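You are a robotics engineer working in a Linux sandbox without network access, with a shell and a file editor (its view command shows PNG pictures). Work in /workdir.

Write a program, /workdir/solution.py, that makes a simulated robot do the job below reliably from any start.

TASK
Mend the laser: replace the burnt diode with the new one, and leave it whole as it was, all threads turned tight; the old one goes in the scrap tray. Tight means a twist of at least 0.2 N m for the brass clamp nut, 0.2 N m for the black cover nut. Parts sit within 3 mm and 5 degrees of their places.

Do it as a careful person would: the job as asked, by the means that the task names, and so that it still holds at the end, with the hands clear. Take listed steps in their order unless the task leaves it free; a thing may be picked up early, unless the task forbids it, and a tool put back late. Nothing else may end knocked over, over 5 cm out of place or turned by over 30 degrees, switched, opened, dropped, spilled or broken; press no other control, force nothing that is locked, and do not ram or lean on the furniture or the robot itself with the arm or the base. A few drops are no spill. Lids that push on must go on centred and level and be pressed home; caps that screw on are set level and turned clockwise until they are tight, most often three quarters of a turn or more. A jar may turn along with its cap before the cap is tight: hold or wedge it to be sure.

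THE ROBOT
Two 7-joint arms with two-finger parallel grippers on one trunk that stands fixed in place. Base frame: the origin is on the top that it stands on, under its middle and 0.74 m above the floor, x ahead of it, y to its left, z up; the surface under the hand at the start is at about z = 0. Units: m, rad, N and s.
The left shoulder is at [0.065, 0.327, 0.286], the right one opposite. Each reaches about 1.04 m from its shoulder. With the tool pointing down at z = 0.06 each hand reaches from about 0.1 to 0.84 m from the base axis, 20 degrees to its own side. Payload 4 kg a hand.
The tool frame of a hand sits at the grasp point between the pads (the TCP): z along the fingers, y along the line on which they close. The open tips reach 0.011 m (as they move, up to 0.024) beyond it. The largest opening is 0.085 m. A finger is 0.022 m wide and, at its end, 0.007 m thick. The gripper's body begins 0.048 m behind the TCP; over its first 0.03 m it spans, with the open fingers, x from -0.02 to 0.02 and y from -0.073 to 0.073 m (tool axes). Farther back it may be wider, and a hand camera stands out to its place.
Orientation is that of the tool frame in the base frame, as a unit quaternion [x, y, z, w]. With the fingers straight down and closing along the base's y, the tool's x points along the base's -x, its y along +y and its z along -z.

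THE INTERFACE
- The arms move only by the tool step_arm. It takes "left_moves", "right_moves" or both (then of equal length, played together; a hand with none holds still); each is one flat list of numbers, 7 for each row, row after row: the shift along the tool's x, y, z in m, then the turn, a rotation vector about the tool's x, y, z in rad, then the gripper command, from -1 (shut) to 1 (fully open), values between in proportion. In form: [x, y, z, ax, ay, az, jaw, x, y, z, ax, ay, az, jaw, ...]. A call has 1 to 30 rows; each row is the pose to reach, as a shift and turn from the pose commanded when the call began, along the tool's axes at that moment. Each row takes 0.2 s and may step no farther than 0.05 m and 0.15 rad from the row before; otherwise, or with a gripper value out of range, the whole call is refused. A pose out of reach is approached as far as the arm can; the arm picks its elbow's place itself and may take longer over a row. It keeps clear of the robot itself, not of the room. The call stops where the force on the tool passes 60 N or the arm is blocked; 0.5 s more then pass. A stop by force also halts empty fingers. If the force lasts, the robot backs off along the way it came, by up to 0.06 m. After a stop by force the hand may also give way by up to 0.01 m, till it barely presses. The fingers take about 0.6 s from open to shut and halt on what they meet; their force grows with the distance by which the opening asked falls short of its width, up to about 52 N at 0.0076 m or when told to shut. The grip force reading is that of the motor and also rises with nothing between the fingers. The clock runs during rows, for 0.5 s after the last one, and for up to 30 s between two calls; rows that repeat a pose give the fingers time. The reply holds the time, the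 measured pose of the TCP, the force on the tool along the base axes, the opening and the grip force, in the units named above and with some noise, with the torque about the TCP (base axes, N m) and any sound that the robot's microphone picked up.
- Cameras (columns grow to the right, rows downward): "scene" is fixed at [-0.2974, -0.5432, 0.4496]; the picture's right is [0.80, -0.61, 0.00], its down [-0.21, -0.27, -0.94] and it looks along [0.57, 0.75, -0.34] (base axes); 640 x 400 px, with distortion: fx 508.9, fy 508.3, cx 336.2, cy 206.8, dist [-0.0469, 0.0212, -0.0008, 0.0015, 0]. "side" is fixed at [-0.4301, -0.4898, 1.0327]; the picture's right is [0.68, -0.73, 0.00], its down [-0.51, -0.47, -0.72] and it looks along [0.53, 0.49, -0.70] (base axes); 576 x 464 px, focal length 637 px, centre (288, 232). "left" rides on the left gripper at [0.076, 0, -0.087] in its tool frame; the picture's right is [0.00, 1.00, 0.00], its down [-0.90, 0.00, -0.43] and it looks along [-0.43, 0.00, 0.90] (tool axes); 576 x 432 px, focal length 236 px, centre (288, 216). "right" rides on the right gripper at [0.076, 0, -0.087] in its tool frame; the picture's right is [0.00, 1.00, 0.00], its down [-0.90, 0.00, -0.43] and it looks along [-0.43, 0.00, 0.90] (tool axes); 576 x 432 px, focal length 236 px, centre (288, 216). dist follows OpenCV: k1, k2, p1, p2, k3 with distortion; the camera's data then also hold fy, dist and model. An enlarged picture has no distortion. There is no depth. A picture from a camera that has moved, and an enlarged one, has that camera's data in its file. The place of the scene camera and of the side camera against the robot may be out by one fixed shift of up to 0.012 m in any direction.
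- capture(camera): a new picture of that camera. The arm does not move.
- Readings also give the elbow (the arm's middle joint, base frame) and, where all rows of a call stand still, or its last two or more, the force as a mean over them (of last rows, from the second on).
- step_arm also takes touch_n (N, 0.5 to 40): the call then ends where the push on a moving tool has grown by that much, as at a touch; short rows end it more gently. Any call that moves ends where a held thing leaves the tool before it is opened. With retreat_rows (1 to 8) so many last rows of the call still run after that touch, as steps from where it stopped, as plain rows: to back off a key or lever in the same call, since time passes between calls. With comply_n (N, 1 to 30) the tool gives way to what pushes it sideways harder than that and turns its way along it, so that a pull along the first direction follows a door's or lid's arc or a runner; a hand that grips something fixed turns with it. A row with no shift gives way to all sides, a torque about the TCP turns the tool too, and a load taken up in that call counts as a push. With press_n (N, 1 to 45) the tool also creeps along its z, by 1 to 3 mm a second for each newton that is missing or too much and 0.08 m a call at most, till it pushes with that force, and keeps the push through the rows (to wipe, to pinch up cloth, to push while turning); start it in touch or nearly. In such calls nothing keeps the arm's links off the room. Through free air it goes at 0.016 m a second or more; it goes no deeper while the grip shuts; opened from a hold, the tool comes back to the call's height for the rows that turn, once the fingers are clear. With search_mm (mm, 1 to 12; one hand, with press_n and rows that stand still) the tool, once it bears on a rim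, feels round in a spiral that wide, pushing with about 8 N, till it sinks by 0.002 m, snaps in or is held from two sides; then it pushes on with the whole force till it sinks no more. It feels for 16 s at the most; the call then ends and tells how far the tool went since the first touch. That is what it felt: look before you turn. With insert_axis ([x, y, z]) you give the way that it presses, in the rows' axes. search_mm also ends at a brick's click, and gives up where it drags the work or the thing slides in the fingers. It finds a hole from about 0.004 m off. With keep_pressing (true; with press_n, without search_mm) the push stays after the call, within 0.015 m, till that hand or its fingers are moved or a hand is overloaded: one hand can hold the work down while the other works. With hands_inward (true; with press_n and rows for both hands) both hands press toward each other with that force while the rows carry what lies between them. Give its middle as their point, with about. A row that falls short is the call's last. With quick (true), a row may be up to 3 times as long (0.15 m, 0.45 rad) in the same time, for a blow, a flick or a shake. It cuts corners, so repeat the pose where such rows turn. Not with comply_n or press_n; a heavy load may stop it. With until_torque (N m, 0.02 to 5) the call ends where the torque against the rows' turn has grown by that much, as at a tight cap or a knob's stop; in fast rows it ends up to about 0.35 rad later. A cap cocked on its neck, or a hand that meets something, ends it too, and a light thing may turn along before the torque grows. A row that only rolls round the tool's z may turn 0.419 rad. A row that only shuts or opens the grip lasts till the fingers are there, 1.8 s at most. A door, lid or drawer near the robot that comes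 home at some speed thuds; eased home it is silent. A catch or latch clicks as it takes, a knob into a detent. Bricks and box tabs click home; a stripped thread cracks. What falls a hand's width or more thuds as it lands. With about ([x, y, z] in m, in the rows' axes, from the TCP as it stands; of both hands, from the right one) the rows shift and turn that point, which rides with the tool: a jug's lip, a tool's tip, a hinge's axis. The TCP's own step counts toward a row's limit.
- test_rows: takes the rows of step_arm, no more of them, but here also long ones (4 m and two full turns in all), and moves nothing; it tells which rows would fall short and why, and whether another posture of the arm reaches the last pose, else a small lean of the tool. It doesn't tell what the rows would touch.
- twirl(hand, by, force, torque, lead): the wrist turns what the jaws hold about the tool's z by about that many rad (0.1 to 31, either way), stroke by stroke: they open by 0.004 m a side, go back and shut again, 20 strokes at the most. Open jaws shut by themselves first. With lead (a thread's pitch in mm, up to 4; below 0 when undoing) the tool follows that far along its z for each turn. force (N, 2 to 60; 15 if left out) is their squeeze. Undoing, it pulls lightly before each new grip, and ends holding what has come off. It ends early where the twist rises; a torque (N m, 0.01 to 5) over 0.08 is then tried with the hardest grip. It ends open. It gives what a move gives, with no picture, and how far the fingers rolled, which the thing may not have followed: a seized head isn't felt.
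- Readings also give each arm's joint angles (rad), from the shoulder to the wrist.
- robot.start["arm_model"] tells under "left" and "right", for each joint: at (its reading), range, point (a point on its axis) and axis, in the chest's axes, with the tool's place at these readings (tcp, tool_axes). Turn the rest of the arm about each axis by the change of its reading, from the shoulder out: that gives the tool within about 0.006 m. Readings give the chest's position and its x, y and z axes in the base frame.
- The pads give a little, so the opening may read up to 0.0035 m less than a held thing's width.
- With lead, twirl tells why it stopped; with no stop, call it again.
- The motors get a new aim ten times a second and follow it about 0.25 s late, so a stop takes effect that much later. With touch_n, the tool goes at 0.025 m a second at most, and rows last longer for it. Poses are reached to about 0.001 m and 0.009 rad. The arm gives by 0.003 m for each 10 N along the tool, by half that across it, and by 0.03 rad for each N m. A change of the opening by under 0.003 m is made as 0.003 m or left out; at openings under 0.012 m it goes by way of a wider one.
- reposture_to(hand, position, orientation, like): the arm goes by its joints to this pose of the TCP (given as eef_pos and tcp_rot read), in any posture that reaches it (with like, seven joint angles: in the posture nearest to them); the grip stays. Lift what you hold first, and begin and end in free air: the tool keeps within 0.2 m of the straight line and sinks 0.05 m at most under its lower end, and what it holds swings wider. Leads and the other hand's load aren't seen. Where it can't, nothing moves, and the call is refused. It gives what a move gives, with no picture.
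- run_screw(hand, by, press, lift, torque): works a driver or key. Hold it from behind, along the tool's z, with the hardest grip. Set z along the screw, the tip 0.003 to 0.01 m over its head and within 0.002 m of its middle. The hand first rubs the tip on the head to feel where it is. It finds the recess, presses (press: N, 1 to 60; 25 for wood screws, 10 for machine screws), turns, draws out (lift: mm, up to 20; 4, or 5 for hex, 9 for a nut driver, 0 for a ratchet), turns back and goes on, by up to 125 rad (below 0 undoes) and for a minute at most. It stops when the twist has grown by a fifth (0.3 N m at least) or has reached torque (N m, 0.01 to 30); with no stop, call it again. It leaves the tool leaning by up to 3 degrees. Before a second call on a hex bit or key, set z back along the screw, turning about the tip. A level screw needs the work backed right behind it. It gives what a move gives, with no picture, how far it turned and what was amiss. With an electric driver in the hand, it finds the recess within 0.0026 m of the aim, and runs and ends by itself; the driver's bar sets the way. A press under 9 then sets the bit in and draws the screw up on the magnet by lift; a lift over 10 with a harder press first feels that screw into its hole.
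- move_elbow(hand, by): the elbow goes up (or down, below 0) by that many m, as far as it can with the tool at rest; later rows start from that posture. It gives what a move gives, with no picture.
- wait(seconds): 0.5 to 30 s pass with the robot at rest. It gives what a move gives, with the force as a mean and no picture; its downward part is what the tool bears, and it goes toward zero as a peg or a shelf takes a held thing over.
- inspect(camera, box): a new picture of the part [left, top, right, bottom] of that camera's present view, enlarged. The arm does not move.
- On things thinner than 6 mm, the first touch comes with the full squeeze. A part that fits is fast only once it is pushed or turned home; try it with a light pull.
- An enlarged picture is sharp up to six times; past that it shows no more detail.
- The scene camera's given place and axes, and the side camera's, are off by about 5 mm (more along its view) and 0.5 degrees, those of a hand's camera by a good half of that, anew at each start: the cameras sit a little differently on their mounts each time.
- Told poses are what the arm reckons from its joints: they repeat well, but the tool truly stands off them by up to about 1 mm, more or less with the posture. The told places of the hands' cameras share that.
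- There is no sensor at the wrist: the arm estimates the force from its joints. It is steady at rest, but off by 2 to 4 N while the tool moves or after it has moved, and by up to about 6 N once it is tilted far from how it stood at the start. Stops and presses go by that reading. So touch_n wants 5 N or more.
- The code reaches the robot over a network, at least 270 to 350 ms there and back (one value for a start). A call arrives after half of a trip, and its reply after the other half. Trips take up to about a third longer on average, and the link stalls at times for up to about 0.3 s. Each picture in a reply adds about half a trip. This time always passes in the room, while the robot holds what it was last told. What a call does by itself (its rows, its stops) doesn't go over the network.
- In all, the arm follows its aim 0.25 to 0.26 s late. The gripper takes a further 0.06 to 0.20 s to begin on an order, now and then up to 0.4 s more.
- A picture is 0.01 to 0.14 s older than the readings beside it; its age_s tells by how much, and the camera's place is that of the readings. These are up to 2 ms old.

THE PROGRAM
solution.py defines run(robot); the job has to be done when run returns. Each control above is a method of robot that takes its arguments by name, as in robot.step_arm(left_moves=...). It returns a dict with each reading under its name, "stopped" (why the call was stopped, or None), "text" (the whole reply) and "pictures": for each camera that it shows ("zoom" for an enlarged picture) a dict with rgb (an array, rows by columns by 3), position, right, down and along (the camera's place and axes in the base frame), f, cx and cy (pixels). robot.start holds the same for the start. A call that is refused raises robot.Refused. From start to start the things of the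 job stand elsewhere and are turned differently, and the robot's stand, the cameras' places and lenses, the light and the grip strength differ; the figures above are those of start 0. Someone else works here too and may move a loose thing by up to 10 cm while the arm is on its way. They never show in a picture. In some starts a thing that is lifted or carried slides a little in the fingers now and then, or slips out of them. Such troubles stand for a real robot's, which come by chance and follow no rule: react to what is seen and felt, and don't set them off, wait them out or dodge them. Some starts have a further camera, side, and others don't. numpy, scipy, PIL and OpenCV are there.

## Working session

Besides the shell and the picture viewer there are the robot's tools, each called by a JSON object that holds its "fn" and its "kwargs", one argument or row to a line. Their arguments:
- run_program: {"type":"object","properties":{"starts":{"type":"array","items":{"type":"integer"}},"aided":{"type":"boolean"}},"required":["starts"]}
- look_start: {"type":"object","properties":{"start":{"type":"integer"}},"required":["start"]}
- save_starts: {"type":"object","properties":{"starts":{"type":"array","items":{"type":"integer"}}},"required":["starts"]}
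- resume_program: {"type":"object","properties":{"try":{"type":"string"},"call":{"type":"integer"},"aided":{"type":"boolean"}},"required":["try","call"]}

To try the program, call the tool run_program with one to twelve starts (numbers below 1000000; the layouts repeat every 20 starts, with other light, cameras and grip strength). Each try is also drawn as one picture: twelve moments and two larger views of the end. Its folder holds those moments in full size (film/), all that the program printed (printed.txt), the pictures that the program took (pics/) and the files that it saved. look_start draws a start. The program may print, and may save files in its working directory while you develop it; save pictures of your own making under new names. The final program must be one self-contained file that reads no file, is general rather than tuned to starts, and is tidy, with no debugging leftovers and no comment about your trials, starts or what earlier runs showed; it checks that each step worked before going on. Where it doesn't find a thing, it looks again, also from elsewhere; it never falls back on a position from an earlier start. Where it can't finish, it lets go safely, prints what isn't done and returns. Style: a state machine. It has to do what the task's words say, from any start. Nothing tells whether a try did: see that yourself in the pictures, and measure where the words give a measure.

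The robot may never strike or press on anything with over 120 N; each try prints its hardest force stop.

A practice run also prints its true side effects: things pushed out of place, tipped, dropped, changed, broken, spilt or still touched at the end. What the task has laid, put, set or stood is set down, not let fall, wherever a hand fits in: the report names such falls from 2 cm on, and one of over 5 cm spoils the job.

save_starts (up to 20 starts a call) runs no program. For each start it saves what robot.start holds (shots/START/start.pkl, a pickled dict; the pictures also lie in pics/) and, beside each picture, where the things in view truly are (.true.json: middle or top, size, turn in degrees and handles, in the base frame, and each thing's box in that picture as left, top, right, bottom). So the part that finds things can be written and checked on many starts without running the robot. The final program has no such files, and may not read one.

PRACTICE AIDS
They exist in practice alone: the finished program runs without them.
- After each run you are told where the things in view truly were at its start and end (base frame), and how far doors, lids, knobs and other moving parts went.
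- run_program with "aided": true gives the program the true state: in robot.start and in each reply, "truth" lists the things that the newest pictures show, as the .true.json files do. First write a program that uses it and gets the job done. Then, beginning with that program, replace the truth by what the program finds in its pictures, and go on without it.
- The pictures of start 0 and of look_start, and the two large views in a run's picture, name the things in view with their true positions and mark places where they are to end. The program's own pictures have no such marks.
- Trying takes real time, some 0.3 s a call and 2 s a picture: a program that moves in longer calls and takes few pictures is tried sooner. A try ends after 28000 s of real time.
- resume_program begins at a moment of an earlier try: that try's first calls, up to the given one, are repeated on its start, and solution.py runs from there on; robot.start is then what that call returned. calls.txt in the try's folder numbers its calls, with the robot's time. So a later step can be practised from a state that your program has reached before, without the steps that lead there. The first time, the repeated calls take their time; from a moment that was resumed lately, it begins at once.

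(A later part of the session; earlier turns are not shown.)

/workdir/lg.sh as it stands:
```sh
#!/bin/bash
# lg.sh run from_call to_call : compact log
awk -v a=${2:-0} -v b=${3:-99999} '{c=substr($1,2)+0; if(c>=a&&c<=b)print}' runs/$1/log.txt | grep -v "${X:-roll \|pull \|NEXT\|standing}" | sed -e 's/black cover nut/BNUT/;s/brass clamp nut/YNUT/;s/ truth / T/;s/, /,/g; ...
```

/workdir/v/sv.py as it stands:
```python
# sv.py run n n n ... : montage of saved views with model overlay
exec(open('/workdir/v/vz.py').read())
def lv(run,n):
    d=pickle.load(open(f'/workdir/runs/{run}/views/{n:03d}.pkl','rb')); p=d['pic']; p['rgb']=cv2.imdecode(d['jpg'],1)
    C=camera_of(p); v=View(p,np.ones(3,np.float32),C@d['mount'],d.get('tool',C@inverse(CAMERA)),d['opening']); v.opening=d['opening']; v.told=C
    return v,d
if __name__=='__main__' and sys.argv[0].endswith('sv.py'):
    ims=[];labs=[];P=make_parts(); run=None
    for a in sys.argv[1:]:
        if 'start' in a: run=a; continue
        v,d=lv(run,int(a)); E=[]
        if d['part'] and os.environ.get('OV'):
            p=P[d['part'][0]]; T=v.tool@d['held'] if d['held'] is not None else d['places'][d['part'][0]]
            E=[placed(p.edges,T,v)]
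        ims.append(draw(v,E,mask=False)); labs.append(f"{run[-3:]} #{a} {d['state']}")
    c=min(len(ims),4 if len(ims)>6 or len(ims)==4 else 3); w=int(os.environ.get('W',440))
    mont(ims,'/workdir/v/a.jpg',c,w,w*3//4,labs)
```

{"fn": "resume_program", "kwargs": {
  "try": "042_start410",
  "call": 292,
  "aided": true
}}

```text
start 410: the program ran to its end; ended at 831 s after 200 calls; force stops 0; side effects: none; picture: runs/044_start410/film.png
truly, at the start (base frame, m): diode middle [0.378, -0.024, 0.008], turned -179.0 degrees; red laser cover middle [0.26, 0.12, 0.07], turned -90.0 degrees; black cover nut middle [0.26, 0.188, 0.11], turned -90.0 degrees; black cover nut middle [0.26, 0.052, 0.11], turned -90.0 degrees; scrap tray top [0.195, -0.09, 0.004], turned -26.0 degrees; laser leaflet middle [0.536, 0.112, 0.133], turned -87.0 degrees; diode keeper middle [0.35, -0.115, 0.01], turned -90.0 degrees; scrap tray middle [0.195, -0.09, 0.013], turned 154.0 degrees
truly, at the end (base frame, m): diode middle [0.378, -0.024, 0.008], turned -179.0 degrees; green clamp bar middle [0.252, 0.136, 0.054], turned -90.0 degrees; copper heat shield middle [0.18, -0.346, 0.049], turned 0.0 degrees; red laser cover middle [0.325, -0.379, 0.056], turned -90.0 degrees; brass clamp nut middle [0.249, 0.136, 0.066], turned -90.0 degrees; black cover nut middle [0.445, -0.3, 0.008], turned -45.0 degrees; black cover nut middle [0.394, -0.252, 0.008], turned -45.0 degrees; burnt diode middle [0.278, 0.136, 0.042], turned -90.0 degrees; scrap tray top [0.195, -0.09, 0.004], turned -26.0 degrees; scrap tray middle [0.195, -0.09, 0.013], turned 154.0 degrees
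grasp: the heat shield is out of reach
grasp: the heat shield is not in the fingers
grasp: the heat shield is out of reach
grasp: the heat shield is not in the fingers
grasp: the heat shield is not in the fingers
not done: take off the heat shield
not done: take off the brass clamp nut
not done: take off the clamp bar
not done: scrap the burnt diode
not done: put on the new diode
not done: put on the clamp bar
not done: put on the brass clamp nut
not done: put on the heat shield
not done: put on the red cover
not done: put on the black cover nut
not done: put on the black cover nut
time 830.4 calls 200 pics 39 cpu 50
```

```bash
cd /workdir; R=$(ls runs | tail -1); echo $R; ./lg.sh $R | grep -v "locate#\[[0-9]*\] .* None\|not done" | head -60
```

```text
044_start410
[0 0] PARK heat shield (397.9,227.3,128.7|y173.3 t168.1) w 0.0027
[5 573]   held#1 heat shield change(0.9,0.1,1.2|y0.1 t4.3) vs nominal(49.5,-19.7,79.2|y75.0 t147.3) [0.76,0.73,0.75,0.78,0.69,0.78,0.86,0.86] w 0.0031
[13 583]   sink -1.4 lateral [-0.3 -0.1] [-1.1,1.2,3.6] 
[15 586]   set_down (180.0,-345.0,0.0|y-90.0 t0.0) True sure False tool (127.0,-420.4,81.1|y-89.9 t124.9) place (179.8,-386.3,49.6|y90.3 t91.6) q [-2.166,1.794,-1.627,2.1
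[15 586] FIND heat shield (127.0,-420.4,81.1|y-89.9 t124.9) w 0.0109
[22 592]   locate#[4] heat shield (181.3,-389.2,45.4|y-89.8 t91.0) up [ 1.   -0.01 -0.02] mid [ 181.2 -347.7   44.7] max 0.89 1.8s T[0.18,-0.346,0.049] 0.0 90
[23 592]     test row 1 (row 1: joint 4 at its end (1 is at the shoulder); short by 0.013 m and 0.0 rad; no clear posture reaches the last pose from here; it d
[24 592]     test row 2 (row 2: the arm would meet the robot's body; short by 0.025 m and 0.14 rad; no clear posture reaches the last pose from here; it does w
[25 592]     test row 2 (row 2: joint 4 at its end (1 is at the shoulder); short by 0.011 m and 0.052 rad; no clear posture reaches the last pose from here; it
[26 592]     test row 2,3 (row 2: the arm would meet the robot's body; short by 0.006 m and 0.07 rad; no clear posture reaches the last pose from here; it doe
[27 592]     test row 3 (row 3: joint 4 at its end (1 is at the shoulder); short by 0.011 m and 0.122 rad; no clear posture reaches the last pose from here; it
[28 592]     test row 2,3,4 (row 2: the arm would meet the robot's body; short by 0.006 m and 0.105 rad; no clear posture reaches the last pose from here; it
[29 592]     test row 4 (row 4: joint 4 at its end (1 is at the shoulder); short by 0.01 m and 0.157 rad; no clear posture reaches the last pose from here; it 
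[30 592]     test row 6 (row 6: joint 4 at its end (1 is at the shoulder); short by 0.013 m and 0.279 rad; no clear posture reaches the last pose from here; it
[34 604]     test row 3 (row 3: the arm would meet the robot's body; short by 0.025 m and 0.471 rad; no clear posture reaches the last pose from here; it does 
[35 604]     test row 3 (row 3: joint 4 at its end (1 is at the shoulder); short by 0.012 m and 0.227 rad; no clear posture reaches the last pose from here; it
[36 604]     test row 7 (row 7: joint 4,7 at its end (1 is at the shoulder); short by 0.01 m and 0.367 rad; no clear posture reaches the last pose from here; 
[37 604]     test row 4 (row 4: joint 4 at its end (1 is at the shoulder); short by 0.01 m and 0.244 rad; no clear posture reaches the last pose from here; it 
[38 604]     test row 6 (row 6: joint 4 at its end (1 is at the shoulder); short by 0.01 m and 0.332 rad; no clear posture reaches the last pose from here; it 
[39 604]     test row 2 (row 2: joint 4 at its end (1 is at the shoulder); short by 0.013 m and 0.122 rad; no clear posture reaches the last pose from here; it
[40 604]     test row 2 (row 2: joint 4 at its end (1 is at the shoulder); short by 0.012 m and 0.105 rad; no clear posture reaches the last pose from here; it
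[43 611]   locate#[7,8] heat shield (181.2,-387.1,49.5|y90.4 t89.8) up [-1.   -0.01  0.  ] mid [ 180.9 -345.6   49.7] max 0.96 4.4s T[0.18,-0.346,0.049] 0.0 90
[43 611] GRASP heat shield (212.3,-296.4,229.4|y-10.1 t179.7) w 0.0109
[44 611]     test row 5,6,7,8,9,10,11 (row 5: joint 4 at its end (1 is at the shoulder); short by 0.009 m and 0.506 rad; another posture of the arm reach
[45 611]     test row 5,6,7,8,9,10,11 (row 5: joint 4 at its end (1 is at the shoulder); short by 0.009 m and 0.506 rad; another posture of the arm reach
[46 611]     test row 5,6,7,8,9,10,11 (row 5: joint 4 at its end (1 is at the shoulder); short by 0.009 m and 0.506 rad; another posture of the arm reach
[46 611] PRINT grasp: the heat shield is out of reach
[48 620] FIND heat shield (212.2,-296.3,229.4|y-10.2 t179.7) w 0.0109
[55 624]   locate#[10] heat shield (187.5,-325.9,37.9|y3.0 t87.7) up [0.   1.   0.04] mid [ 187.7 -367.4   39.5] max 0.73 1.9s T[0.18,-0.346,0.049] 0.0 90
[59 632]     test row 2,3 (row 2: the arm would meet the robot's body; short by 0.003 m and 0.506 rad; no clear posture reaches the last pose from here; it do
[60 632]     test row 2,3 (row 2: joint 4 at its end (1 is at the shoulder); short by 0.003 m and 0.209 rad; no clear posture reaches the last pose from here;
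[61 632]     test row 1,2,3,4 (row 1: the arm would meet the robot's body; short by 0.002 m and 0.105 rad; no clear posture reaches the last pose from here;
[62 632]     test row 3,4 (row 3: joint 4 at its end (1 is at the shoulder); short by 0.003 m and 0.367 rad; no clear posture reaches the last pose from here;
[63 632]     test row 4,5,6 (row 4: joint 4 at its end (1 is at the shoulder); short by 0.003 m and 0.401 rad; no clear posture reaches the last pose from he
[64 632]     test row 2 (row 2: joint 4 at its end (1 is at the shoulder); short by 0.003 m and 0.384 rad; no clear posture reaches the last pose from here; it
[65 632]     test row 2 (row 2: joint 4 at its end (1 is at the shoulder); short by 0.003 m and 0.401 rad; no clear posture reaches the last pose from here; it
[68 640]   locate#[14,15] heat shield (180.8,-322.7,49.6|y90.6 t90.3) up [ 1.   -0.01 -0.  ] mid [ 181.2 -364.2   49.4] max 0.77 4.4s T[0.18,-0.346,0.049] 0.0 90
[68 640] GRASP heat shield (215.5,-314.2,228.2|y-9.9 t179.7) w 0.0109
[69 640]   grip (181.7,-414.8,61.5|y-89.4 t125.0) lean 55 w 0.0196 o 0.0286 mountable False put 0.18 0.2s
[73 655]   see#16 heat shield (180.5,-324.0,48.8|y-89.8 t89.4)  [0.63,0.1,0.63,0.1] T[0.18,-0.346,0.049] 0.0 90
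[77 661] PRINT grasp: the heat shield is not in the fingers
[79 666] FIND heat shield (180.4,-415.2,165.2|y-89.6 t125.2) w 0.0
[86 672]   locate#[18] heat shield (181.5,-326.5,42.0|y90.4 t91.5) up [ 1.   -0.   -0.03] mid [ 181.8 -368.    40.9] max 0.7 1.8s T[0.18,-0.346,0.049] 0.0 90
[87 672]     test row 2 (row 2: joint 4 at its end (1 is at the shoulder); short by 0.016 m and 0.0 rad; no clear posture reaches the last pose from here; it d
[88 672]     test row 8,9,10 (row 8: the arm would meet the robot's body; short by 0.004 m and 0.14 rad; no clear posture reaches the last pose from here; it
[89 672]     test row 2 (row 2: joint 4 at its end (1 is at the shoulder); short by 0.01 m and 0.052 rad; no clear posture reaches the last pose from here; it 
[90 672]     test row 8 (row 8: the arm would meet the robot's body; short by 0.019 m and 0.576 rad; no clear posture reaches the last pose from here; it does 
[91 672]     test row 3 (row 3: joint 4 at its end (1 is at the shoulder); short by 0.013 m and 0.122 rad; no clear posture reaches the last pose from here; it
[92 672]     test row 7 (row 7: joint 4 at its end (1 is at the shoulder); short by 0.011 m and 0.227 rad; no clear posture reaches the last pose from here; it
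[93 672]     test row 4 (row 4: joint 4 at its end (1 is at the shoulder); short by 0.011 m and 0.14 rad; no clear posture reaches the last pose from here; it 
[94 672]     test row 6 (row 6: joint 4 at its end (1 is at the shoulder); short by 0.011 m and 0.209 rad; no clear posture reaches the last pose from here; it
[98 683]     test row 7,8 (row 7: the arm would meet the robot's body; short by 0.004 m and 0.244 rad; no clear posture reaches the last pose from here; it do
[99 683]     test row 3 (row 3: joint 4 at its end (1 is at the shoulder); short by 0.012 m and 0.209 rad; no clear posture reaches the last pose from here; it
[100 683]     test row 7 (row 7: joint 4 at its end (1 is at the shoulder); short by 0.011 m and 0.401 rad; no clear posture reaches the last pose from here; it
[101 683]     test row 4 (row 4: joint 4 at its end (1 is at the shoulder); short by 0.012 m and 0.279 rad; no clear posture reaches the last pose from here; it
[102 683]     test row 6 (row 6: joint 4 at its end (1 is at the shoulder); short by 0.012 m and 0.401 rad; no clear posture reaches the last pose from here; it
[103 683]     test row 8,9,10 (row 8: the arm would meet the robot's body; short by 0.004 m and 0.279 rad; no clear posture reaches the last pose from here; i
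[104 683]     test row 2 (row 2: joint 4 at its end (1 is at the shoulder); short by 0.012 m and 0.105 rad; no clear posture reaches the last pose from here; it
[108 697]   locate#[22,23] heat shield (180.4,-323.3,49.3|y90.4 t90.3) up [ 1.   -0.01 -0.01] mid [ 180.7 -364.8   49.1] max 0.77 4.3s T[0.18,-0.346,0.049] 0.0 90
[108 697] GRASP heat shield (210.8,-316.1,225.0|y-10.3 t179.8) w 0.0
```

```bash
cd /workdir; python3 v/sv.py 044_start410 9 10 14 15 18 22 23 16
```

```text
(no output)
```

View /workdir/v/a.jpg

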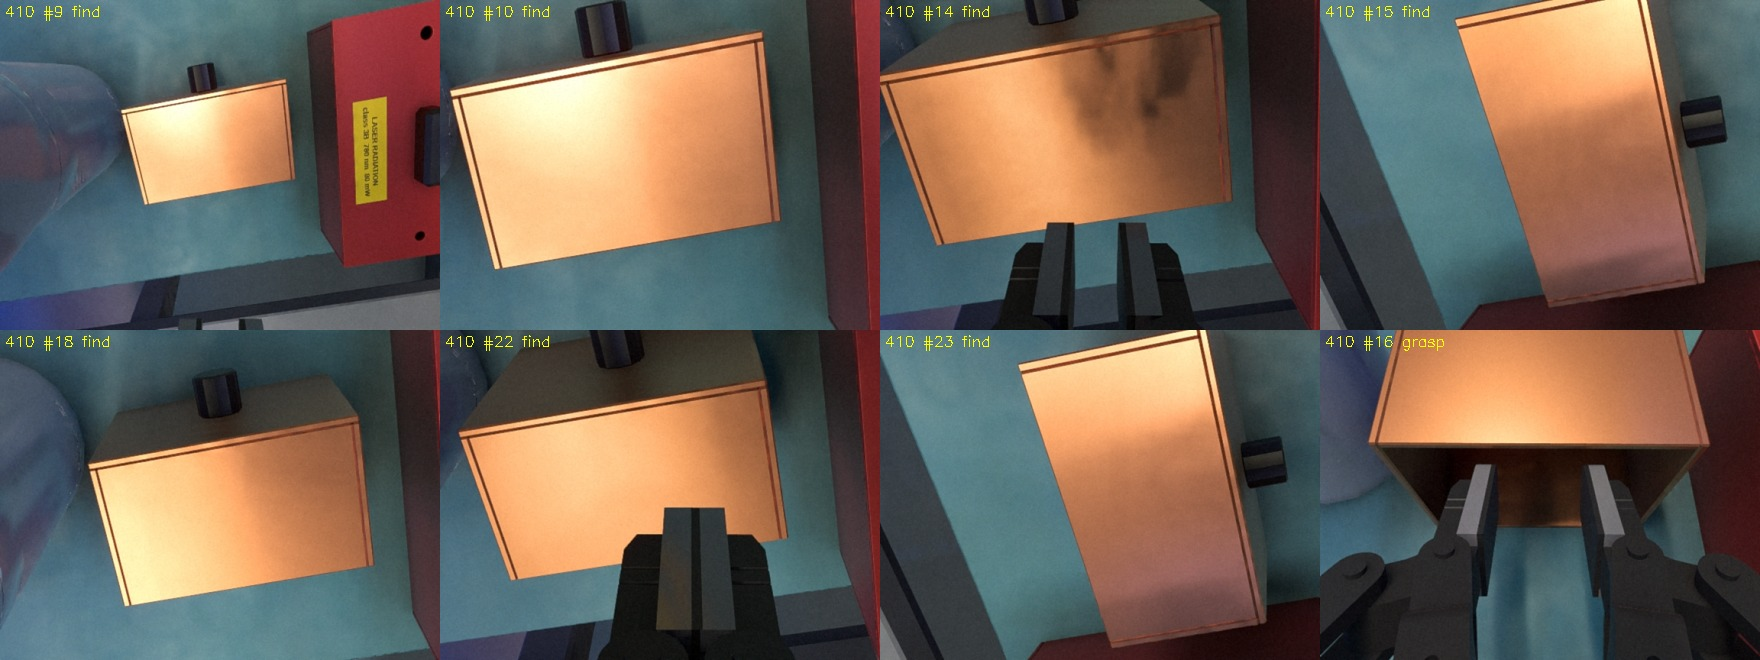

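```bash
cd /workdir; ls; cat devcfg.py; wc -l src/*; cat build.sh; diff -r src v/src_041 | head -400
```

```text
__pycache__
build.sh
dev.py
devcfg.py
last.sh
lg.sh
mont.py
pics
runs
shots
solution.py
src
start0
v
restore(j, '/workdir/runs/042_start410/states/0045park.pkl')
DEV['stop_at']='next'; TRIES=7
   192 src/a_geom.py
   302 src/b_shapes.py
    52 src/b_zhand.py
   272 src/c_view.py
   172 src/d_arm.py
   220 src/e_bench.py
   674 src/f_job.py
   125 src/z_dev.py
  2009 total
#!/bin/bash
# build.sh [dev]
cd /workdir; cat src/[a-y]_*.py > solution.py; [ "$1" = dev ] && cat src/z_dev.py >> solution.py; python3 -m py_compile solution.py && wc -l solution.py
diff -r src/a_geom.py v/src_041/a_geom.py
136,153d135
< def flanks(radius, eye):
<     """Where a cylinder round the z axis has its outline, as seen from a point."""
<     span = 2 * np.arccos(radius / max(np.hypot(eye[0], eye[1]), 0.02))
<     return circle(radius, 0, count=2, around=np.arctan2(eye[1], eye[0]), span=span)[:, :2]
< 
< 
< def cage(block, step):
<     """The twelve edges of a box."""
<     return np.vstack([line(a, b, step) for a, b in itertools.combinations(block, 2) if np.count_nonzero(a - b) == 1])
< 
< 
< def facing(edges, eye):
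<     """Those edges of a box that show from a point."""
<     points = edges[:, :3]
<     nearer = points + 0.001 * (eye - points)
<     return edges[((nearer < points.min(axis=0)) | (nearer > points.max(axis=0))).any(axis=1)]
< 
< 
diff -r src/b_shapes.py v/src_041/b_shapes.py
25d24
<     likely = 2                  # so many of them are tried in a wide picture
61,64d59
<     def admits(self, tool, width):
<         """Whether its own body leaves room for the hand at a pose in its frame."""
<         return True
< 
87,127c82,83
< class Hood(Part):
<     """A box without a floor, with a handle on its top."""
<     wall = 0.002
<     attitudes = [(0, 0, 0)] + [np.multiply(axis, tilt * DEG) for tilt in (90, 156, 25, 55)
<                                for axis in ((1, 0, 0), (-1, 0, 0), (0, 1, 0), (0, -1, 0))]
<     likely = 9
<     upsets = {2: {0: 0, 40: 1.6, 55: 3.4, 90: 2.5, 108: 3, 116: 5.6, 180: 5}}
< 
<     def __init__(self, *args):
<         super().__init__(*args)
<         self.size = self.blocks[0].max(axis=0)
<         self.outer, self.inner = (cage(box(*self.size - inset), 0.004) for inset in (0, self.wall))
< 
<     def edges(self, eye):
<         def behind(edges, z):
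<             """Which of them have the box's cross-section at that height between them and the eye."""
<             share = (z - edges[:, 2]) / (eye[2] - edges[:, 2])
<             crossing = edges[:, :2] + share[:, None] * (eye[:2] - edges[:, :2])
<             return (0 < share) & (share < 1) & (np.abs(crossing) < self.size[:2] - self.wall).all(axis=1)
< 
<         if eye[2] > self.size[2] + 0.4 * np.linalg.norm(eye[:2]):
<             return self.outline
<         handle = self.handle_edges(eye)
<         return np.vstack([facing(self.outer, eye), self.inner[behind(self.inner, 0.0)],
<                           handle[~behind(handle, self.size[2])]])
< 
<     def pinches(self):
<         """By its handle, or by a wall if that is underneath."""
<         if self.place[2, 2] > -0.5:
<             return self.handle_pinches()
<         return [(self.place, level(0, 0, 0.01, yaw) @ level(0, half - self.wall / 2, 0, way), self.wall)
<                 for yaw, half in zip(np.arange(4) * 90 * DEG, self.half[[1, 0, 1, 0]]) for way in (0, np.pi)]
< 
<     def admits(self, tool, width):
<         points = carry(tool, hand_points(width, width + 0.009))
<         within = points[(np.abs(points) < self.size + 0.001).all(axis=1) & (points[:, 2] > 0)]
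<         return ((within[:, 2] < 0.025) & (np.abs(within[:, :2]).min(axis=1) < 0.035)).all()
< 
< 
< class Cover(Hood):
<     blocks = (box(0.058, 0.085, 0.089), box(0.007, 0.026, 0.111, foot=0.089))
---
> class Cover(Part):
>     blocks = (box(0.058, 0.085, 0.089), box(0.007, 0.026, 0.111))
132,135d87
<     handle = cage(blocks[1], 0.002)
< 
<     def handle_edges(self, eye):
<         return facing(self.handle, eye)
137,139c89,90
<     def handle_pinches(self):
<         return [(self.place, level(0, 0, 0.101, yaw * DEG), width)
<                 for yaw, width in ((90, self.width), (-90, self.width), (0, 0.052), (180, 0.052))]
---
>     def pinches(self):
>         return [(self.place, level(0, 0, 0.099, yaw * DEG), self.width) for yaw in (90, -90)]
142,143c93,94
< class Shield(Hood):
<     blocks = (box(0.048, 0.054, 0.0645), drum(0.01, 0.083, foot=0.065))
---
> class Shield(Part):
>     blocks = (box(0.049, 0.055, 0.065), drum(0.01, 0.083))
148,154c99,100
<     def handle_edges(self, eye):
<         beyond = np.arctan2(eye[1], eye[0]) + np.pi * (eye[2] > 0.083)
<         return np.vstack([circle(0.0097, 0.083, around=beyond, span=1.2)]
<                          + [line((x, y, 0.067), (x, y, 0.082), 0.0008) for x, y in flanks(0.0098, eye)])
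< 
<     def handle_pinches(self):
<         return [(self.place, inverse(self.place) @ spin @ level(0, 0, 0.075), self.width) for spin in self.spins()]
---
>     def pinches(self):
>         return [(self.place, inverse(self.place) @ spin @ level(0, 0, 0.074), self.width) for spin in self.spins()]
176c122,123
<         towards, slant = np.arctan2(eye[1], eye[0]), np.hypot(eye[0], eye[1]) / np.linalg.norm(eye)
---
>         towards, aside = np.arctan2(eye[1], eye[0]), np.hypot(eye[0], eye[1])
>         slant = aside / np.linalg.norm(eye)
185c132
<                 for x, y in flanks(radius, eye):
---
>                 for x, y in circle(radius, 0, count=2, around=towards, span=2 * np.arccos(radius / aside))[:, :2]:
260,261c207,209
<         towards = np.arctan2(eye[1], eye[0])
<         edges = [line((x, y, start), (x, y, end), step) for x, y in flanks(0.008, eye)
---
>         towards, aside = np.arctan2(eye[1], eye[0]), max(np.hypot(eye[0], eye[1]), 0.02)
>         edges = [line((x, y, start), (x, y, end), step)
>                  for x, y in circle(0.008, 0, count=2, around=towards, span=2 * np.arccos(0.008 / aside))[:, :2]
diff -r src/c_view.py v/src_041/c_view.py
5d4
< REACHES = np.array([0.003, 0.0018, 0.001, 0.0006])      # how far from the model an edge is sought, pass by pass
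87c86
< def align(shape, views, start, slack, reaches=REACHES, mount_slack=None):
---
> def align(shape, views, start, slack, reaches=(0.003, 0.0018, 0.001, 0.0006), mount_slack=None):
230,233c229,232
< def locate(part, views, around, floor=-1.0):
<     """The pose of a part that may lie any way, with its middle near a point
<     and none of it under a height, or None."""
<     cell, radius = max(part.radius / 36, 0.0006), max(part.radius / 2, 0.014)
---
> def locate(part, views, around, radius, floor=-1.0):
>     """The pose of a part that may lie any way, with its middle within `radius`
>     of a point and none of it under a height, or None."""
>     cell = max(part.radius / 36, 0.0006)
235d233
<     reaches, least = (1.6 * REACHES, 0.68) if part.is_tall else (REACHES, 0.55)
240c238
<         frame, share, _ = align(part.edges, [view], start, slack, reaches)
---
>         frame, share, _ = align(part.edges, [view], start, slack)
242c240
<             frame, share, _ = align(part.edges, views, frame, slack, [*1.4 * reaches[:2], *reaches[1:]])
---
>             frame, share, _ = align(part.edges, views, frame, slack, (0.004, 0.0025, 0.0015, 0.001, 0.0006))
244c242
<         if (share > least and evidence > most and shows_colour(part, view, frame, part.colour)
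---
>         if (share > 0.55 and evidence > most and shows_colour(part, view, frame, part.colour)
diff -r src/e_bench.py v/src_041/e_bench.py
193c193
<             if not too_near_or_far(carry(tool, WRIST)) and part.admits(inverse(place) @ tool, width):
---
>             if not too_near_or_far(carry(tool, WRIST)):
diff -r src/f_job.py v/src_041/f_job.py
106c106
<         if self.held is not None and abs(self.arm.opening - self.grip.width) > min(0.003, 0.7 * self.grip.width):
---
>         if self.held is not None and abs(self.arm.opening - self.grip.width) > 0.003:
117,118c117,119
<         if part.place is not None and part.period == np.pi:
<             frame = min(frame, frame @ HALF_TURN, key=lambda option: gap(option, part.place)[1])
---
>         turned = part.place is not None and abs(wrap(yaw_of(part.place) - yaw_of(frame))) > np.pi / 2
>         if turned and part.period == np.pi:
>             frame = frame @ HALF_TURN
148c149
<         if part.seat and not part.is_tall:
---
>         if len(part.attitudes) > 1:
185c186
<         frame = locate(part, self.views, carry(frame, part.middle), floor)
---
>         frame = locate(part, self.views, carry(frame, part.middle), 0.015, floor)
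214c215
<             guesses = self.guesses(part, view, part.attitudes[:part.likely], *area, misses < 2)
---
>             guesses = self.guesses(part, view, part.attitudes[:2], *area, misses < 2)
216c217
<                 frame = locate(part, [close], carry(guess, part.middle))
---
>                 frame = locate(part, [close], carry(guess, part.middle), 0.012)
268,269c269
<         back = self.arm.aim @ pose((0, 0, -0.035)) if self.part.is_tall else shifted(self.arm.aim, z=0.035)
<         self.arm.must_go(back, stride=0.01)
---
>         self.arm.must_go(shifted(self.arm.aim, z=0.035), stride=0.01)
507,510c507
<             if right or part.is_tall:
<                 roomy = hull, [tool, lying @ part.grip if right else HALF_TURN @ shifted(tool, y=-tool[1, 3])]
<             else:
<                 roomy = np.vstack([hull, drum(0.05, 0.02)]), [tool]
---
>             roomy = (hull, [tool, lying @ part.grip]) if right else (np.vstack([hull, drum(0.05, 0.02)]), [tool])
643c640
<         if self.held is not None and arm.opening > min(0.004, 0.3 * self.grip.width):
---
>         if self.held is not None and arm.opening > 0.004:
```

```bash
cd /workdir; cat src/f_job.py | sed -n 1,340p
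```

```text
# --------------------------------------------------------------------- job

State = Enum("State", "CLEAR CALIBRATE SURVEY NEXT FIND GRASP LOOSEN LIFT PARK SCRAP FIT TIGHTEN CHECK DONE")
Goal = Enum("Goal", {"OFF": "take off", "SCRAP": "scrap", "ON": "put on"})

STEPS = ([(Goal.OFF, key) for key in ("near_nut", "far_nut", "cover", "shield", "brass_nut", "bar")]
         + [(Goal.SCRAP, "burnt")]
         + [(Goal.ON, key) for key in ("diode", "bar", "brass_nut", "shield", "cover", "far_nut", "near_nut")])
NEED_ROOM = [(Goal.OFF, "cover"), (Goal.OFF, "shield"), (Goal.ON, "diode"), (Goal.OFF, "bar"), (Goal.OFF, "brass_nut")]
LOOKOUTS = [downward(x, y, 0.36, yaw * DEG) for x, y, yaw in (
    (0.22, 0.1, -10), (0.44, -0.27, -30), (0.27, -0.1, -170), (0.34, 0.12, -170), (0.2, 0.14, -90),
    (0.33, 0.2, -20), (0.44, -0.2, -170), (0.4, -0.42, -100))]
HUB = np.array([0.36, -0.05])   # the middle of the arm's workspace
EASY_YAW = -100 * DEG           # of the hand, which leaves the wrist free to roll both ways
REST = downward(0.34, -0.03, 0.36, EASY_YAW)
REST_JOINTS = [0.8, 0.3, 0.0, 1.4, 0.0, 1.45, 0.6]      # with the elbow up
CLEARANCE = 0.135               # what is carried passes over the laser at this height
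LEAD = 0.001 / (2 * np.pi)      # rise of a nut for each rad
THREAD = 38.0                   # turn of a nut from its seat to the end of its thread
KNURL = 0.0005                  # a nut is wider by at least this over its ridges than between them
TIGHT = 0.26                    # N m: the least twist that is accepted, with a margin for the reading
TRIES = 16                      # for each step


class Job:
    def __init__(self, robot):
        self.robot = robot
        self.arm = Arm(robot, "right")
        self.bench = Bench()
        self.parts = make_parts()
        self.laser = None
        self.todo = list(STEPS)
        self.goal = self.part = None
        self.sure = True        # whether the part is taken to lie as it was left
        self.views = []         # the pictures in which it was found
        self.failed = []        # tool poses at which it could not be taken
        self.blocked = []       # tool poses that the arm did not get to
        self.grip = None        # how it was taken
        self.held = None        # its pose in the tool frame, while it is in the hand
        self.tries = 0

    # ---- getting about

    def others(self, part):
        return [other for other in self.parts.values() if other is not part and other.place is not None]

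    def relief(self, part):
        """What stands on the bench besides a part."""
        blocks = [carry(self.laser, block) for block in LASER_BLOCKS]
        blocks += [carry(other.place, block) for other in self.others(part) for block in other.blocks]
        return Relief(blocks, self.bench.backdrop)

    def routes(self, target):
        """Ways to above a target that clear the laser and the mast, the most direct first."""
        below = [0.025]
        if self.held is not None:
            below += [tool[2, 3] - carry(tool @ self.held, self.part.hull)[:, 2].min()
                      for tool in (self.arm.aim, target)]
        first, last = (at_height(tool, max(tool[2, 3], CLEARANCE + max(below))) for tool in (self.arm.aim, target))
        start, end = upright(first), upright(last)
        (x0, y0, z0), (x1, y1, z1) = start[:3, 3], end[:3, 3]
        if abs(y1 - y0) < 0.15 and (gap(start, end)[1] < 0.5 or min(x0, x1) > 0.14):
            yield [first, start, end, last]
        inner = 0.29 if min(y0, y1) < -0.15 else 0.22
        ends = (start, x0, 0), (end, x1, max(z0 - z1, 0) * (z0 > 0.3))
        for lane, slack in ((max(min(x0, x1), inner), 0.05), (max(min(x0, x1) - 0.08, inner), 0.0), (inner, 0.0)):
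            way = [shifted(tool, x=lane - x, z=rise) for tool, x, rise in ends if not 0.14 < x < lane + slack]
            yield [first, start, *way, end, last]
        yield [first, *(at_height(tool, max(tool[2, 3], 0.3 + max(below))) for tool in (start, *way, end)), last]

    def route(self, target):
        """The way to above a target that keeps best off the leaflet and the wall; None if all touch them."""
        points = hand_points(0.05, 0.06)
        if self.held is not None:
            points = np.vstack([points, carry(self.held, self.part.hull)])
        rated = [(self.bench.brushes(points, self.arm.path(way, 0.02, 0.15)), way) for way in self.routes(target)]
        (touches, _), way = min(rated, key=lambda pair: pair[0])
        return way if touches <= self.bench.brushes(points, [self.arm.aim])[0] else None

    def can_reach(self, target):
        if any(gap(target, other)[0] < 0.03 and gap(target, other)[1] < 0.5 for other in self.blocked):
            return False
        way = self.route(target)
        return way is not None and self.arm.can_go(*way, target)

    def travel(self, target):
        way = self.route(target)
        arrived = way is not None and self.arm.go(*way)
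        self.check_grip()
        if not arrived:
            self.blocked.append(target)
            raise Trouble(self.arm.stopped or "the way is not free")

    def unwind(self):
        """Bring the arm back to its usual posture if its shoulder has swung over."""
        arm = self.arm
        if abs(arm.joints[0]) > 2.2 or arm.joints[1] < -0.2 or arm.joints[2] > 1.2:
            arm.go(at_height(arm.aim, REST[2, 3]))
            arm.go(downward(*REST[:3, 3], yaw_of(arm.aim)))
            arm.reposture(REST, REST_JOINTS)
            self.blocked = []

    def check_grip(self):
        if self.held is not None and abs(self.arm.opening - self.grip.width) > min(0.003, 0.7 * self.grip.width):
            raise Trouble(f"the {self.part.name} is not in the fingers")

    # ---- seeing

    def look_at(self, part, frame, margin):
        point = part.face.mean(axis=0) if part.is_tall else part.middle
        return self.arm.look(carry(frame, point), part.radius + margin)

    def note(self, part, frame):
        """Keep a pose as a part's place; of those that look alike, the nearest to its last one."""
        if part.place is not None and part.period == np.pi:
            frame = min(frame, frame @ HALF_TURN, key=lambda option: gap(option, part.place)[1])
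        part.place = frame

    def see(self, part, guess, radius, span):
        """Look for a part that lies much like a guess, from where the hand is."""
        view = self.look_at(part, guess, radius + 0.008)
        frame = recognise(part, view, guess, radius, span)
        if frame is not None:
            self.note(part, frame)
            self.views.append(view)
        return frame is not None

    def vantage(self, part, frame, yaws):
        """A tool pose in reach, at one of these yaws, from which a part shows at that pose; or None."""
        relief = self.relief(part)
        point = carry(frame, part.middle)[:2]
        height = max(carry(frame, part.hull)[:, 2].max() + 0.075, CLEARANCE + 0.025)
        inward = (HUB - point) / max(np.linalg.norm(HUB - point), 0.06)
        for back, yaw in itertools.product((0.0, 0.06, 0.12), yaws):
            spot = downward(*point + back * inward, height + min(back, 0.06), yaw)
            if relief.shows(part, frame, (spot @ CAMERA)[:3, 3]) and self.can_reach(spot):
                return spot
        return None

    def supports(self, part):
        """The heights at which a part may lie, each with the cells where it can."""
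        if self.laser is None:
            return [(BASE, np.ones(PLAN.shape[:2], bool))]
        bench, laser = self.bench.open_top(), mask_of(carry(self.laser, LASER_BLOCKS[0]), 0.015)
        supports = [(0.0, bench & ~reshaped(laser, cv2.MORPH_ERODE, 11)), (BASE, laser)]
        if part.seat and not part.is_tall:
            top = value_at(self.relief(part).height, PLAN) * (bench | laser)
            lids = [carry(other.place, other.face)[:, 2].min() for other in self.others(part) if other.is_tall]
            supports += [(z, reshaped(np.abs(top - z) < 0.009, cv2.MORPH_DILATE, 5)) for z in [DECK] + lids]
            supports.append((part.seat[2] + part.foot, mask_of(carry(self.laser, [part.seat]), 0.04)))
        return supports

    def guesses(self, part, view, attitudes, centre=None, radius=0.33, wanted=True):
        """The likeliest poses of a part in a wide picture, on the cells that are wanted."""
        centre = view.eye[:2] if centre is None else centre
        cell = np.clip(part.radius / 12, 0.0015, 0.003)
        turns = [turn for attitude in attitudes for turn in part.turned(pose(turn=attitude), headings(part, cell))]
        found = [guess for z, allowed in self.supports(part) if allowed.any() for guess in
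                 search(part, view, np.array([*centre, z + part.half[2]]), radius, turns, cell, 4, allowed & wanted)]
        return [frame for score, frame in sorted(found, key=lambda guess: -guess[0])[:5] if score > 0.5]

    def spot_standing(self, part, view):
        """Look for a part that stands level in a wide picture."""
        return any(self.see(part, guess, 0.012, 0.35) for guess in self.guesses(part, view, part.attitudes[:1]))

    def is_it(self, part, view, frame):
        """Tells apart things of one shape."""
        if isinstance(part, Diode):
            return is_burnt(part, view, frame) == (part is self.parts["burnt"])
        return all(gap(other.place, frame)[0] > 0.015 for other in self.others(part) if other.name == part.name)

    def examine(self, part, frame):
        """Look at a sighting from two sides, and note how the part lies if it is there."""
        yaws = yaw_of(self.arm.tool) + np.array([0, 45, -45, 90, -90, 135, -135, 180]) * DEG
        self.views = []
        for _ in range(2):
            spot = self.vantage(part, frame, yaws)
            if spot is not None:
                self.travel(spot)
                self.views.append(self.look_at(part, frame, 0.022))
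                yaws = yaw_of(spot) + np.array([90, -90, 135, -135, 180, 45, -45]) * DEG
        floor = value_at(self.relief(part).height, carry(frame, part.hull)).min()
        frame = locate(part, self.views, carry(frame, part.middle), floor)
        if frame is None or not any(self.is_it(part, view, frame) for view in self.views):
            return False
        self.note(part, frame)
        return True

    def lookouts(self, part):
        """Tool poses to look for a part from, each with the point to enlarge, if any."""
        if part.place is None:
            return [(spot, None) for spot in LOOKOUTS]
        x, y = part.place[:2, 3]
        near = [(downward(x, y, 0.23 + 2 * part.half[2], yaw * DEG), (x, y, 0)) for yaw in (-100, -10, -190, 80)]
        for side_x, side_y, yaw in ((-1, -1, 45), (1, -1, 150), (-1, 1, -60), (1, 1, -135)):
            corner = carry(self.laser, (0.05 * side_x, 0.09 * side_y, 0))
            near.append((downward(*corner[:2], 0.27, yaw * DEG), corner))
        near.sort(key=lambda lookout: np.hypot(lookout[1][0] - x, lookout[1][1] - y))
        wide = [(spot, None) for spot in sorted(LOOKOUTS, key=lambda spot: gap(spot, part.place)[0])]
        return near[:6] + wide[:3] + near[6:] + wide[3:]

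    def hunt(self, part):
        """Look for a part, which may lie any way, around its last place and then all over the bench."""
        misses = np.zeros(PLAN.shape[:2], int)
        for spot, point in self.lookouts(part):
            if not self.can_reach(spot):
                continue
            self.travel(spot)
            view = self.arm.look(point, 0.15)
            self.bench.add(view)
            area = (None, 0.33) if point is None else (point[:2], 0.19)
            guesses = self.guesses(part, view, part.attitudes[:part.likely], *area, misses < 2)
            for guess, close in [(guess, self.look_at(part, guess, 0.02)) for guess in guesses]:
                frame = locate(part, [close], carry(guess, part.middle))
                if frame is None or not self.is_it(part, close, frame):
                    continue
                if value_at(misses, carry(frame, part.middle)) > 1:
                    continue
                if self.examine(part, frame):
                    return
                misses += mask_of(carry(frame, [part.middle]), 0.012)
        self.tries += 2
        raise Trouble(f"the {part.name} is nowhere to be seen")

    def standing(self):
        """The part's pose by its pictures; level on what is under it if it is nearly so.
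        One picture alone tells little of how far away it is."""
        part, frame, view = self.part, self.part.place, self.views[-1]
        most_tilt, most_rise = (0.07, 0.0035) if len(self.views) > 1 else (0.14, 0.012)
        floor = value_at(self.relief(part).height, carry(frame, part.middle))
        heights = [part.seat[2]] if gap(frame, part.home)[0] < 0.015 else [-part.foot, floor - part.foot]
        for _ in range(2):
            height = min(heights, key=lambda z: abs(z - frame[2, 3]))
            if tilt_of(frame) < most_tilt and abs(height - frame[2, 3]) < most_rise:
                sight = carry(frame, part.face.mean(axis=0)) - view.eye
                flat = level(*frame[:3, 3] + sight * (height - frame[2, 3]) / sight[2], yaw_of(frame))
                frame, share, _ = align(part.edges, [view], flat, slack_of(part, 0.003, 0, 0, 0.05))
                return frame if share > 0.5 else flat
            frame, _, _ = align(part.edges, self.views, frame, slack_of(part, 0.004, 0.004, 0.1, 0.1))
        return shifted(frame, z=max(-carry(frame, part.hull)[:, 2].min(), 0))

    def measure_held(self):
        """See how the part lies in the hand. False if it does not show there."""
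        self.check_grip()
        view = self.look_at(self.part, self.arm.tool @ self.held, 0.008)
        held = pose_in_hand(self.part, view, self.held)
        if held is not None:
            self.held = held
        return held is not None

    # ---- holding

    def close(self, grip, held):
        self.arm.set_opening(0.0)
        self.grip, self.held = grip, held
        self.check_grip()

    def release(self):
        self.part.place = self.arm.tool @ self.held
        self.arm.set_opening(max(self.grip.opening, self.grip.width + 0.007))
        self.held = None

    def leave(self):
        """Let go of the part and back off."""
        self.release()
        back = self.arm.aim @ pose((0, 0, -0.035)) if self.part.is_tall else shifted(self.arm.aim, z=0.035)
        self.arm.must_go(back, stride=0.01)

    def put(self, about=0.0, span=np.pi):
        """The tool's pose for setting the held part down at the origin, with a lean
        within `span` of an angle, and whether the part then lies right."""
        _, tool = best_put(self.part, self.held, self.grip.width, LEANS[np.abs(LEANS - about) < span])
        return tool, self.part.disorder((tool @ self.held)[2, :3]) < 0.3

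    def set_down(self, frame, tool):
        """Set the held part down on a frame under the hand. False if something is in the way."""
        arm = self.arm
        hover = 0.015 + 0.3 * self.part.radius
        arrived = arm.go(shifted(frame @ tool, z=hover), stride=0.015)
        seen = self.measure_held()
        tool, right = self.put(lean_of(tool), 16 * DEG)
        target = frame @ tool
        if not (arrived and arm.go(shifted(target, z=hover))):
            return False
        arm.go(shifted(target, z=0.004), stride=0.004, touch_n=10)
        self.check_grip()
        if arm.sink(target, 0.007) > 0.006:
            return False
        self.check_grip()
        self.sure = seen and right and abs(lean_of(tool)) < 0.65
        self.leave()
        return True

    # ---- nuts

    def regrip_nut(self, point, angle):
        """Let go of the nut at the height of a point, roll by an angle and take it again there."""
        arm, part = self.arm, self.part
        arm.play([at_height(arm.aim, point[2] + inverse(self.held)[2, 3])])
        self.release()
        arm.roll(angle)
        tool = level(*point, yaw_of(arm.aim)) @ part.grip
        arm.settle(tool, within=0.0006)
        return Grip(tool, inverse(part.grip), part.width, part.opening)

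    def comes_off(self):
        """Pull lightly on the nut; whether it follows."""
        arm = self.arm
        start, height = arm.aim, arm.tool[2, 3]
        arm.play([at_height(start, height + 0.0035)] * 2)
        self.check_grip()
        return arm.tool[2, 3] > height + 0.0023

    def turn_tight(self, grip):
        """Take the nut and turn it on in small steps, until it stands and its knurls force the fingers
        apart as they slip round it. Gives the greatest twist on the way; zero if it merely followed."""
        arm = self.arm
        unloaded = [arm.steady_twist()]
        self.close(grip, grip.held)
        twists, narrowest, stands = [], arm.opening, False
        while len(twists) < 36 and not stands:
            arm.roll(0.04)
            twists.append(arm.twist)
            narrowest = min(narrowest, arm.opening)
            stands = arm.opening > narrowest + KNURL
        self.check_grip()
        self.release()
        unloaded.append(arm.steady_twist())
        return np.convolve(twists, np.ones(3) / 3, "valid").max() - np.mean(unloaded) if stands else 0.0

    # ---- states

    def clear(self):
        """Put the left arm out of the way."""
        left = Arm(self.robot, "left")
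        left.go(at_height(left.aim, 0.4), downward(0.26, 0.62, 0.4))
        for spot, heading in ((downward(0.26, 0.62, 0.4), 1.0), (downward(-0.11, 0.7, 0.38, 60 * DEG), 2.0)):
            left.reposture(spot, [-heading, 0.2, 0.0, 1.4, 0.0, 1.54, 1.0])
```

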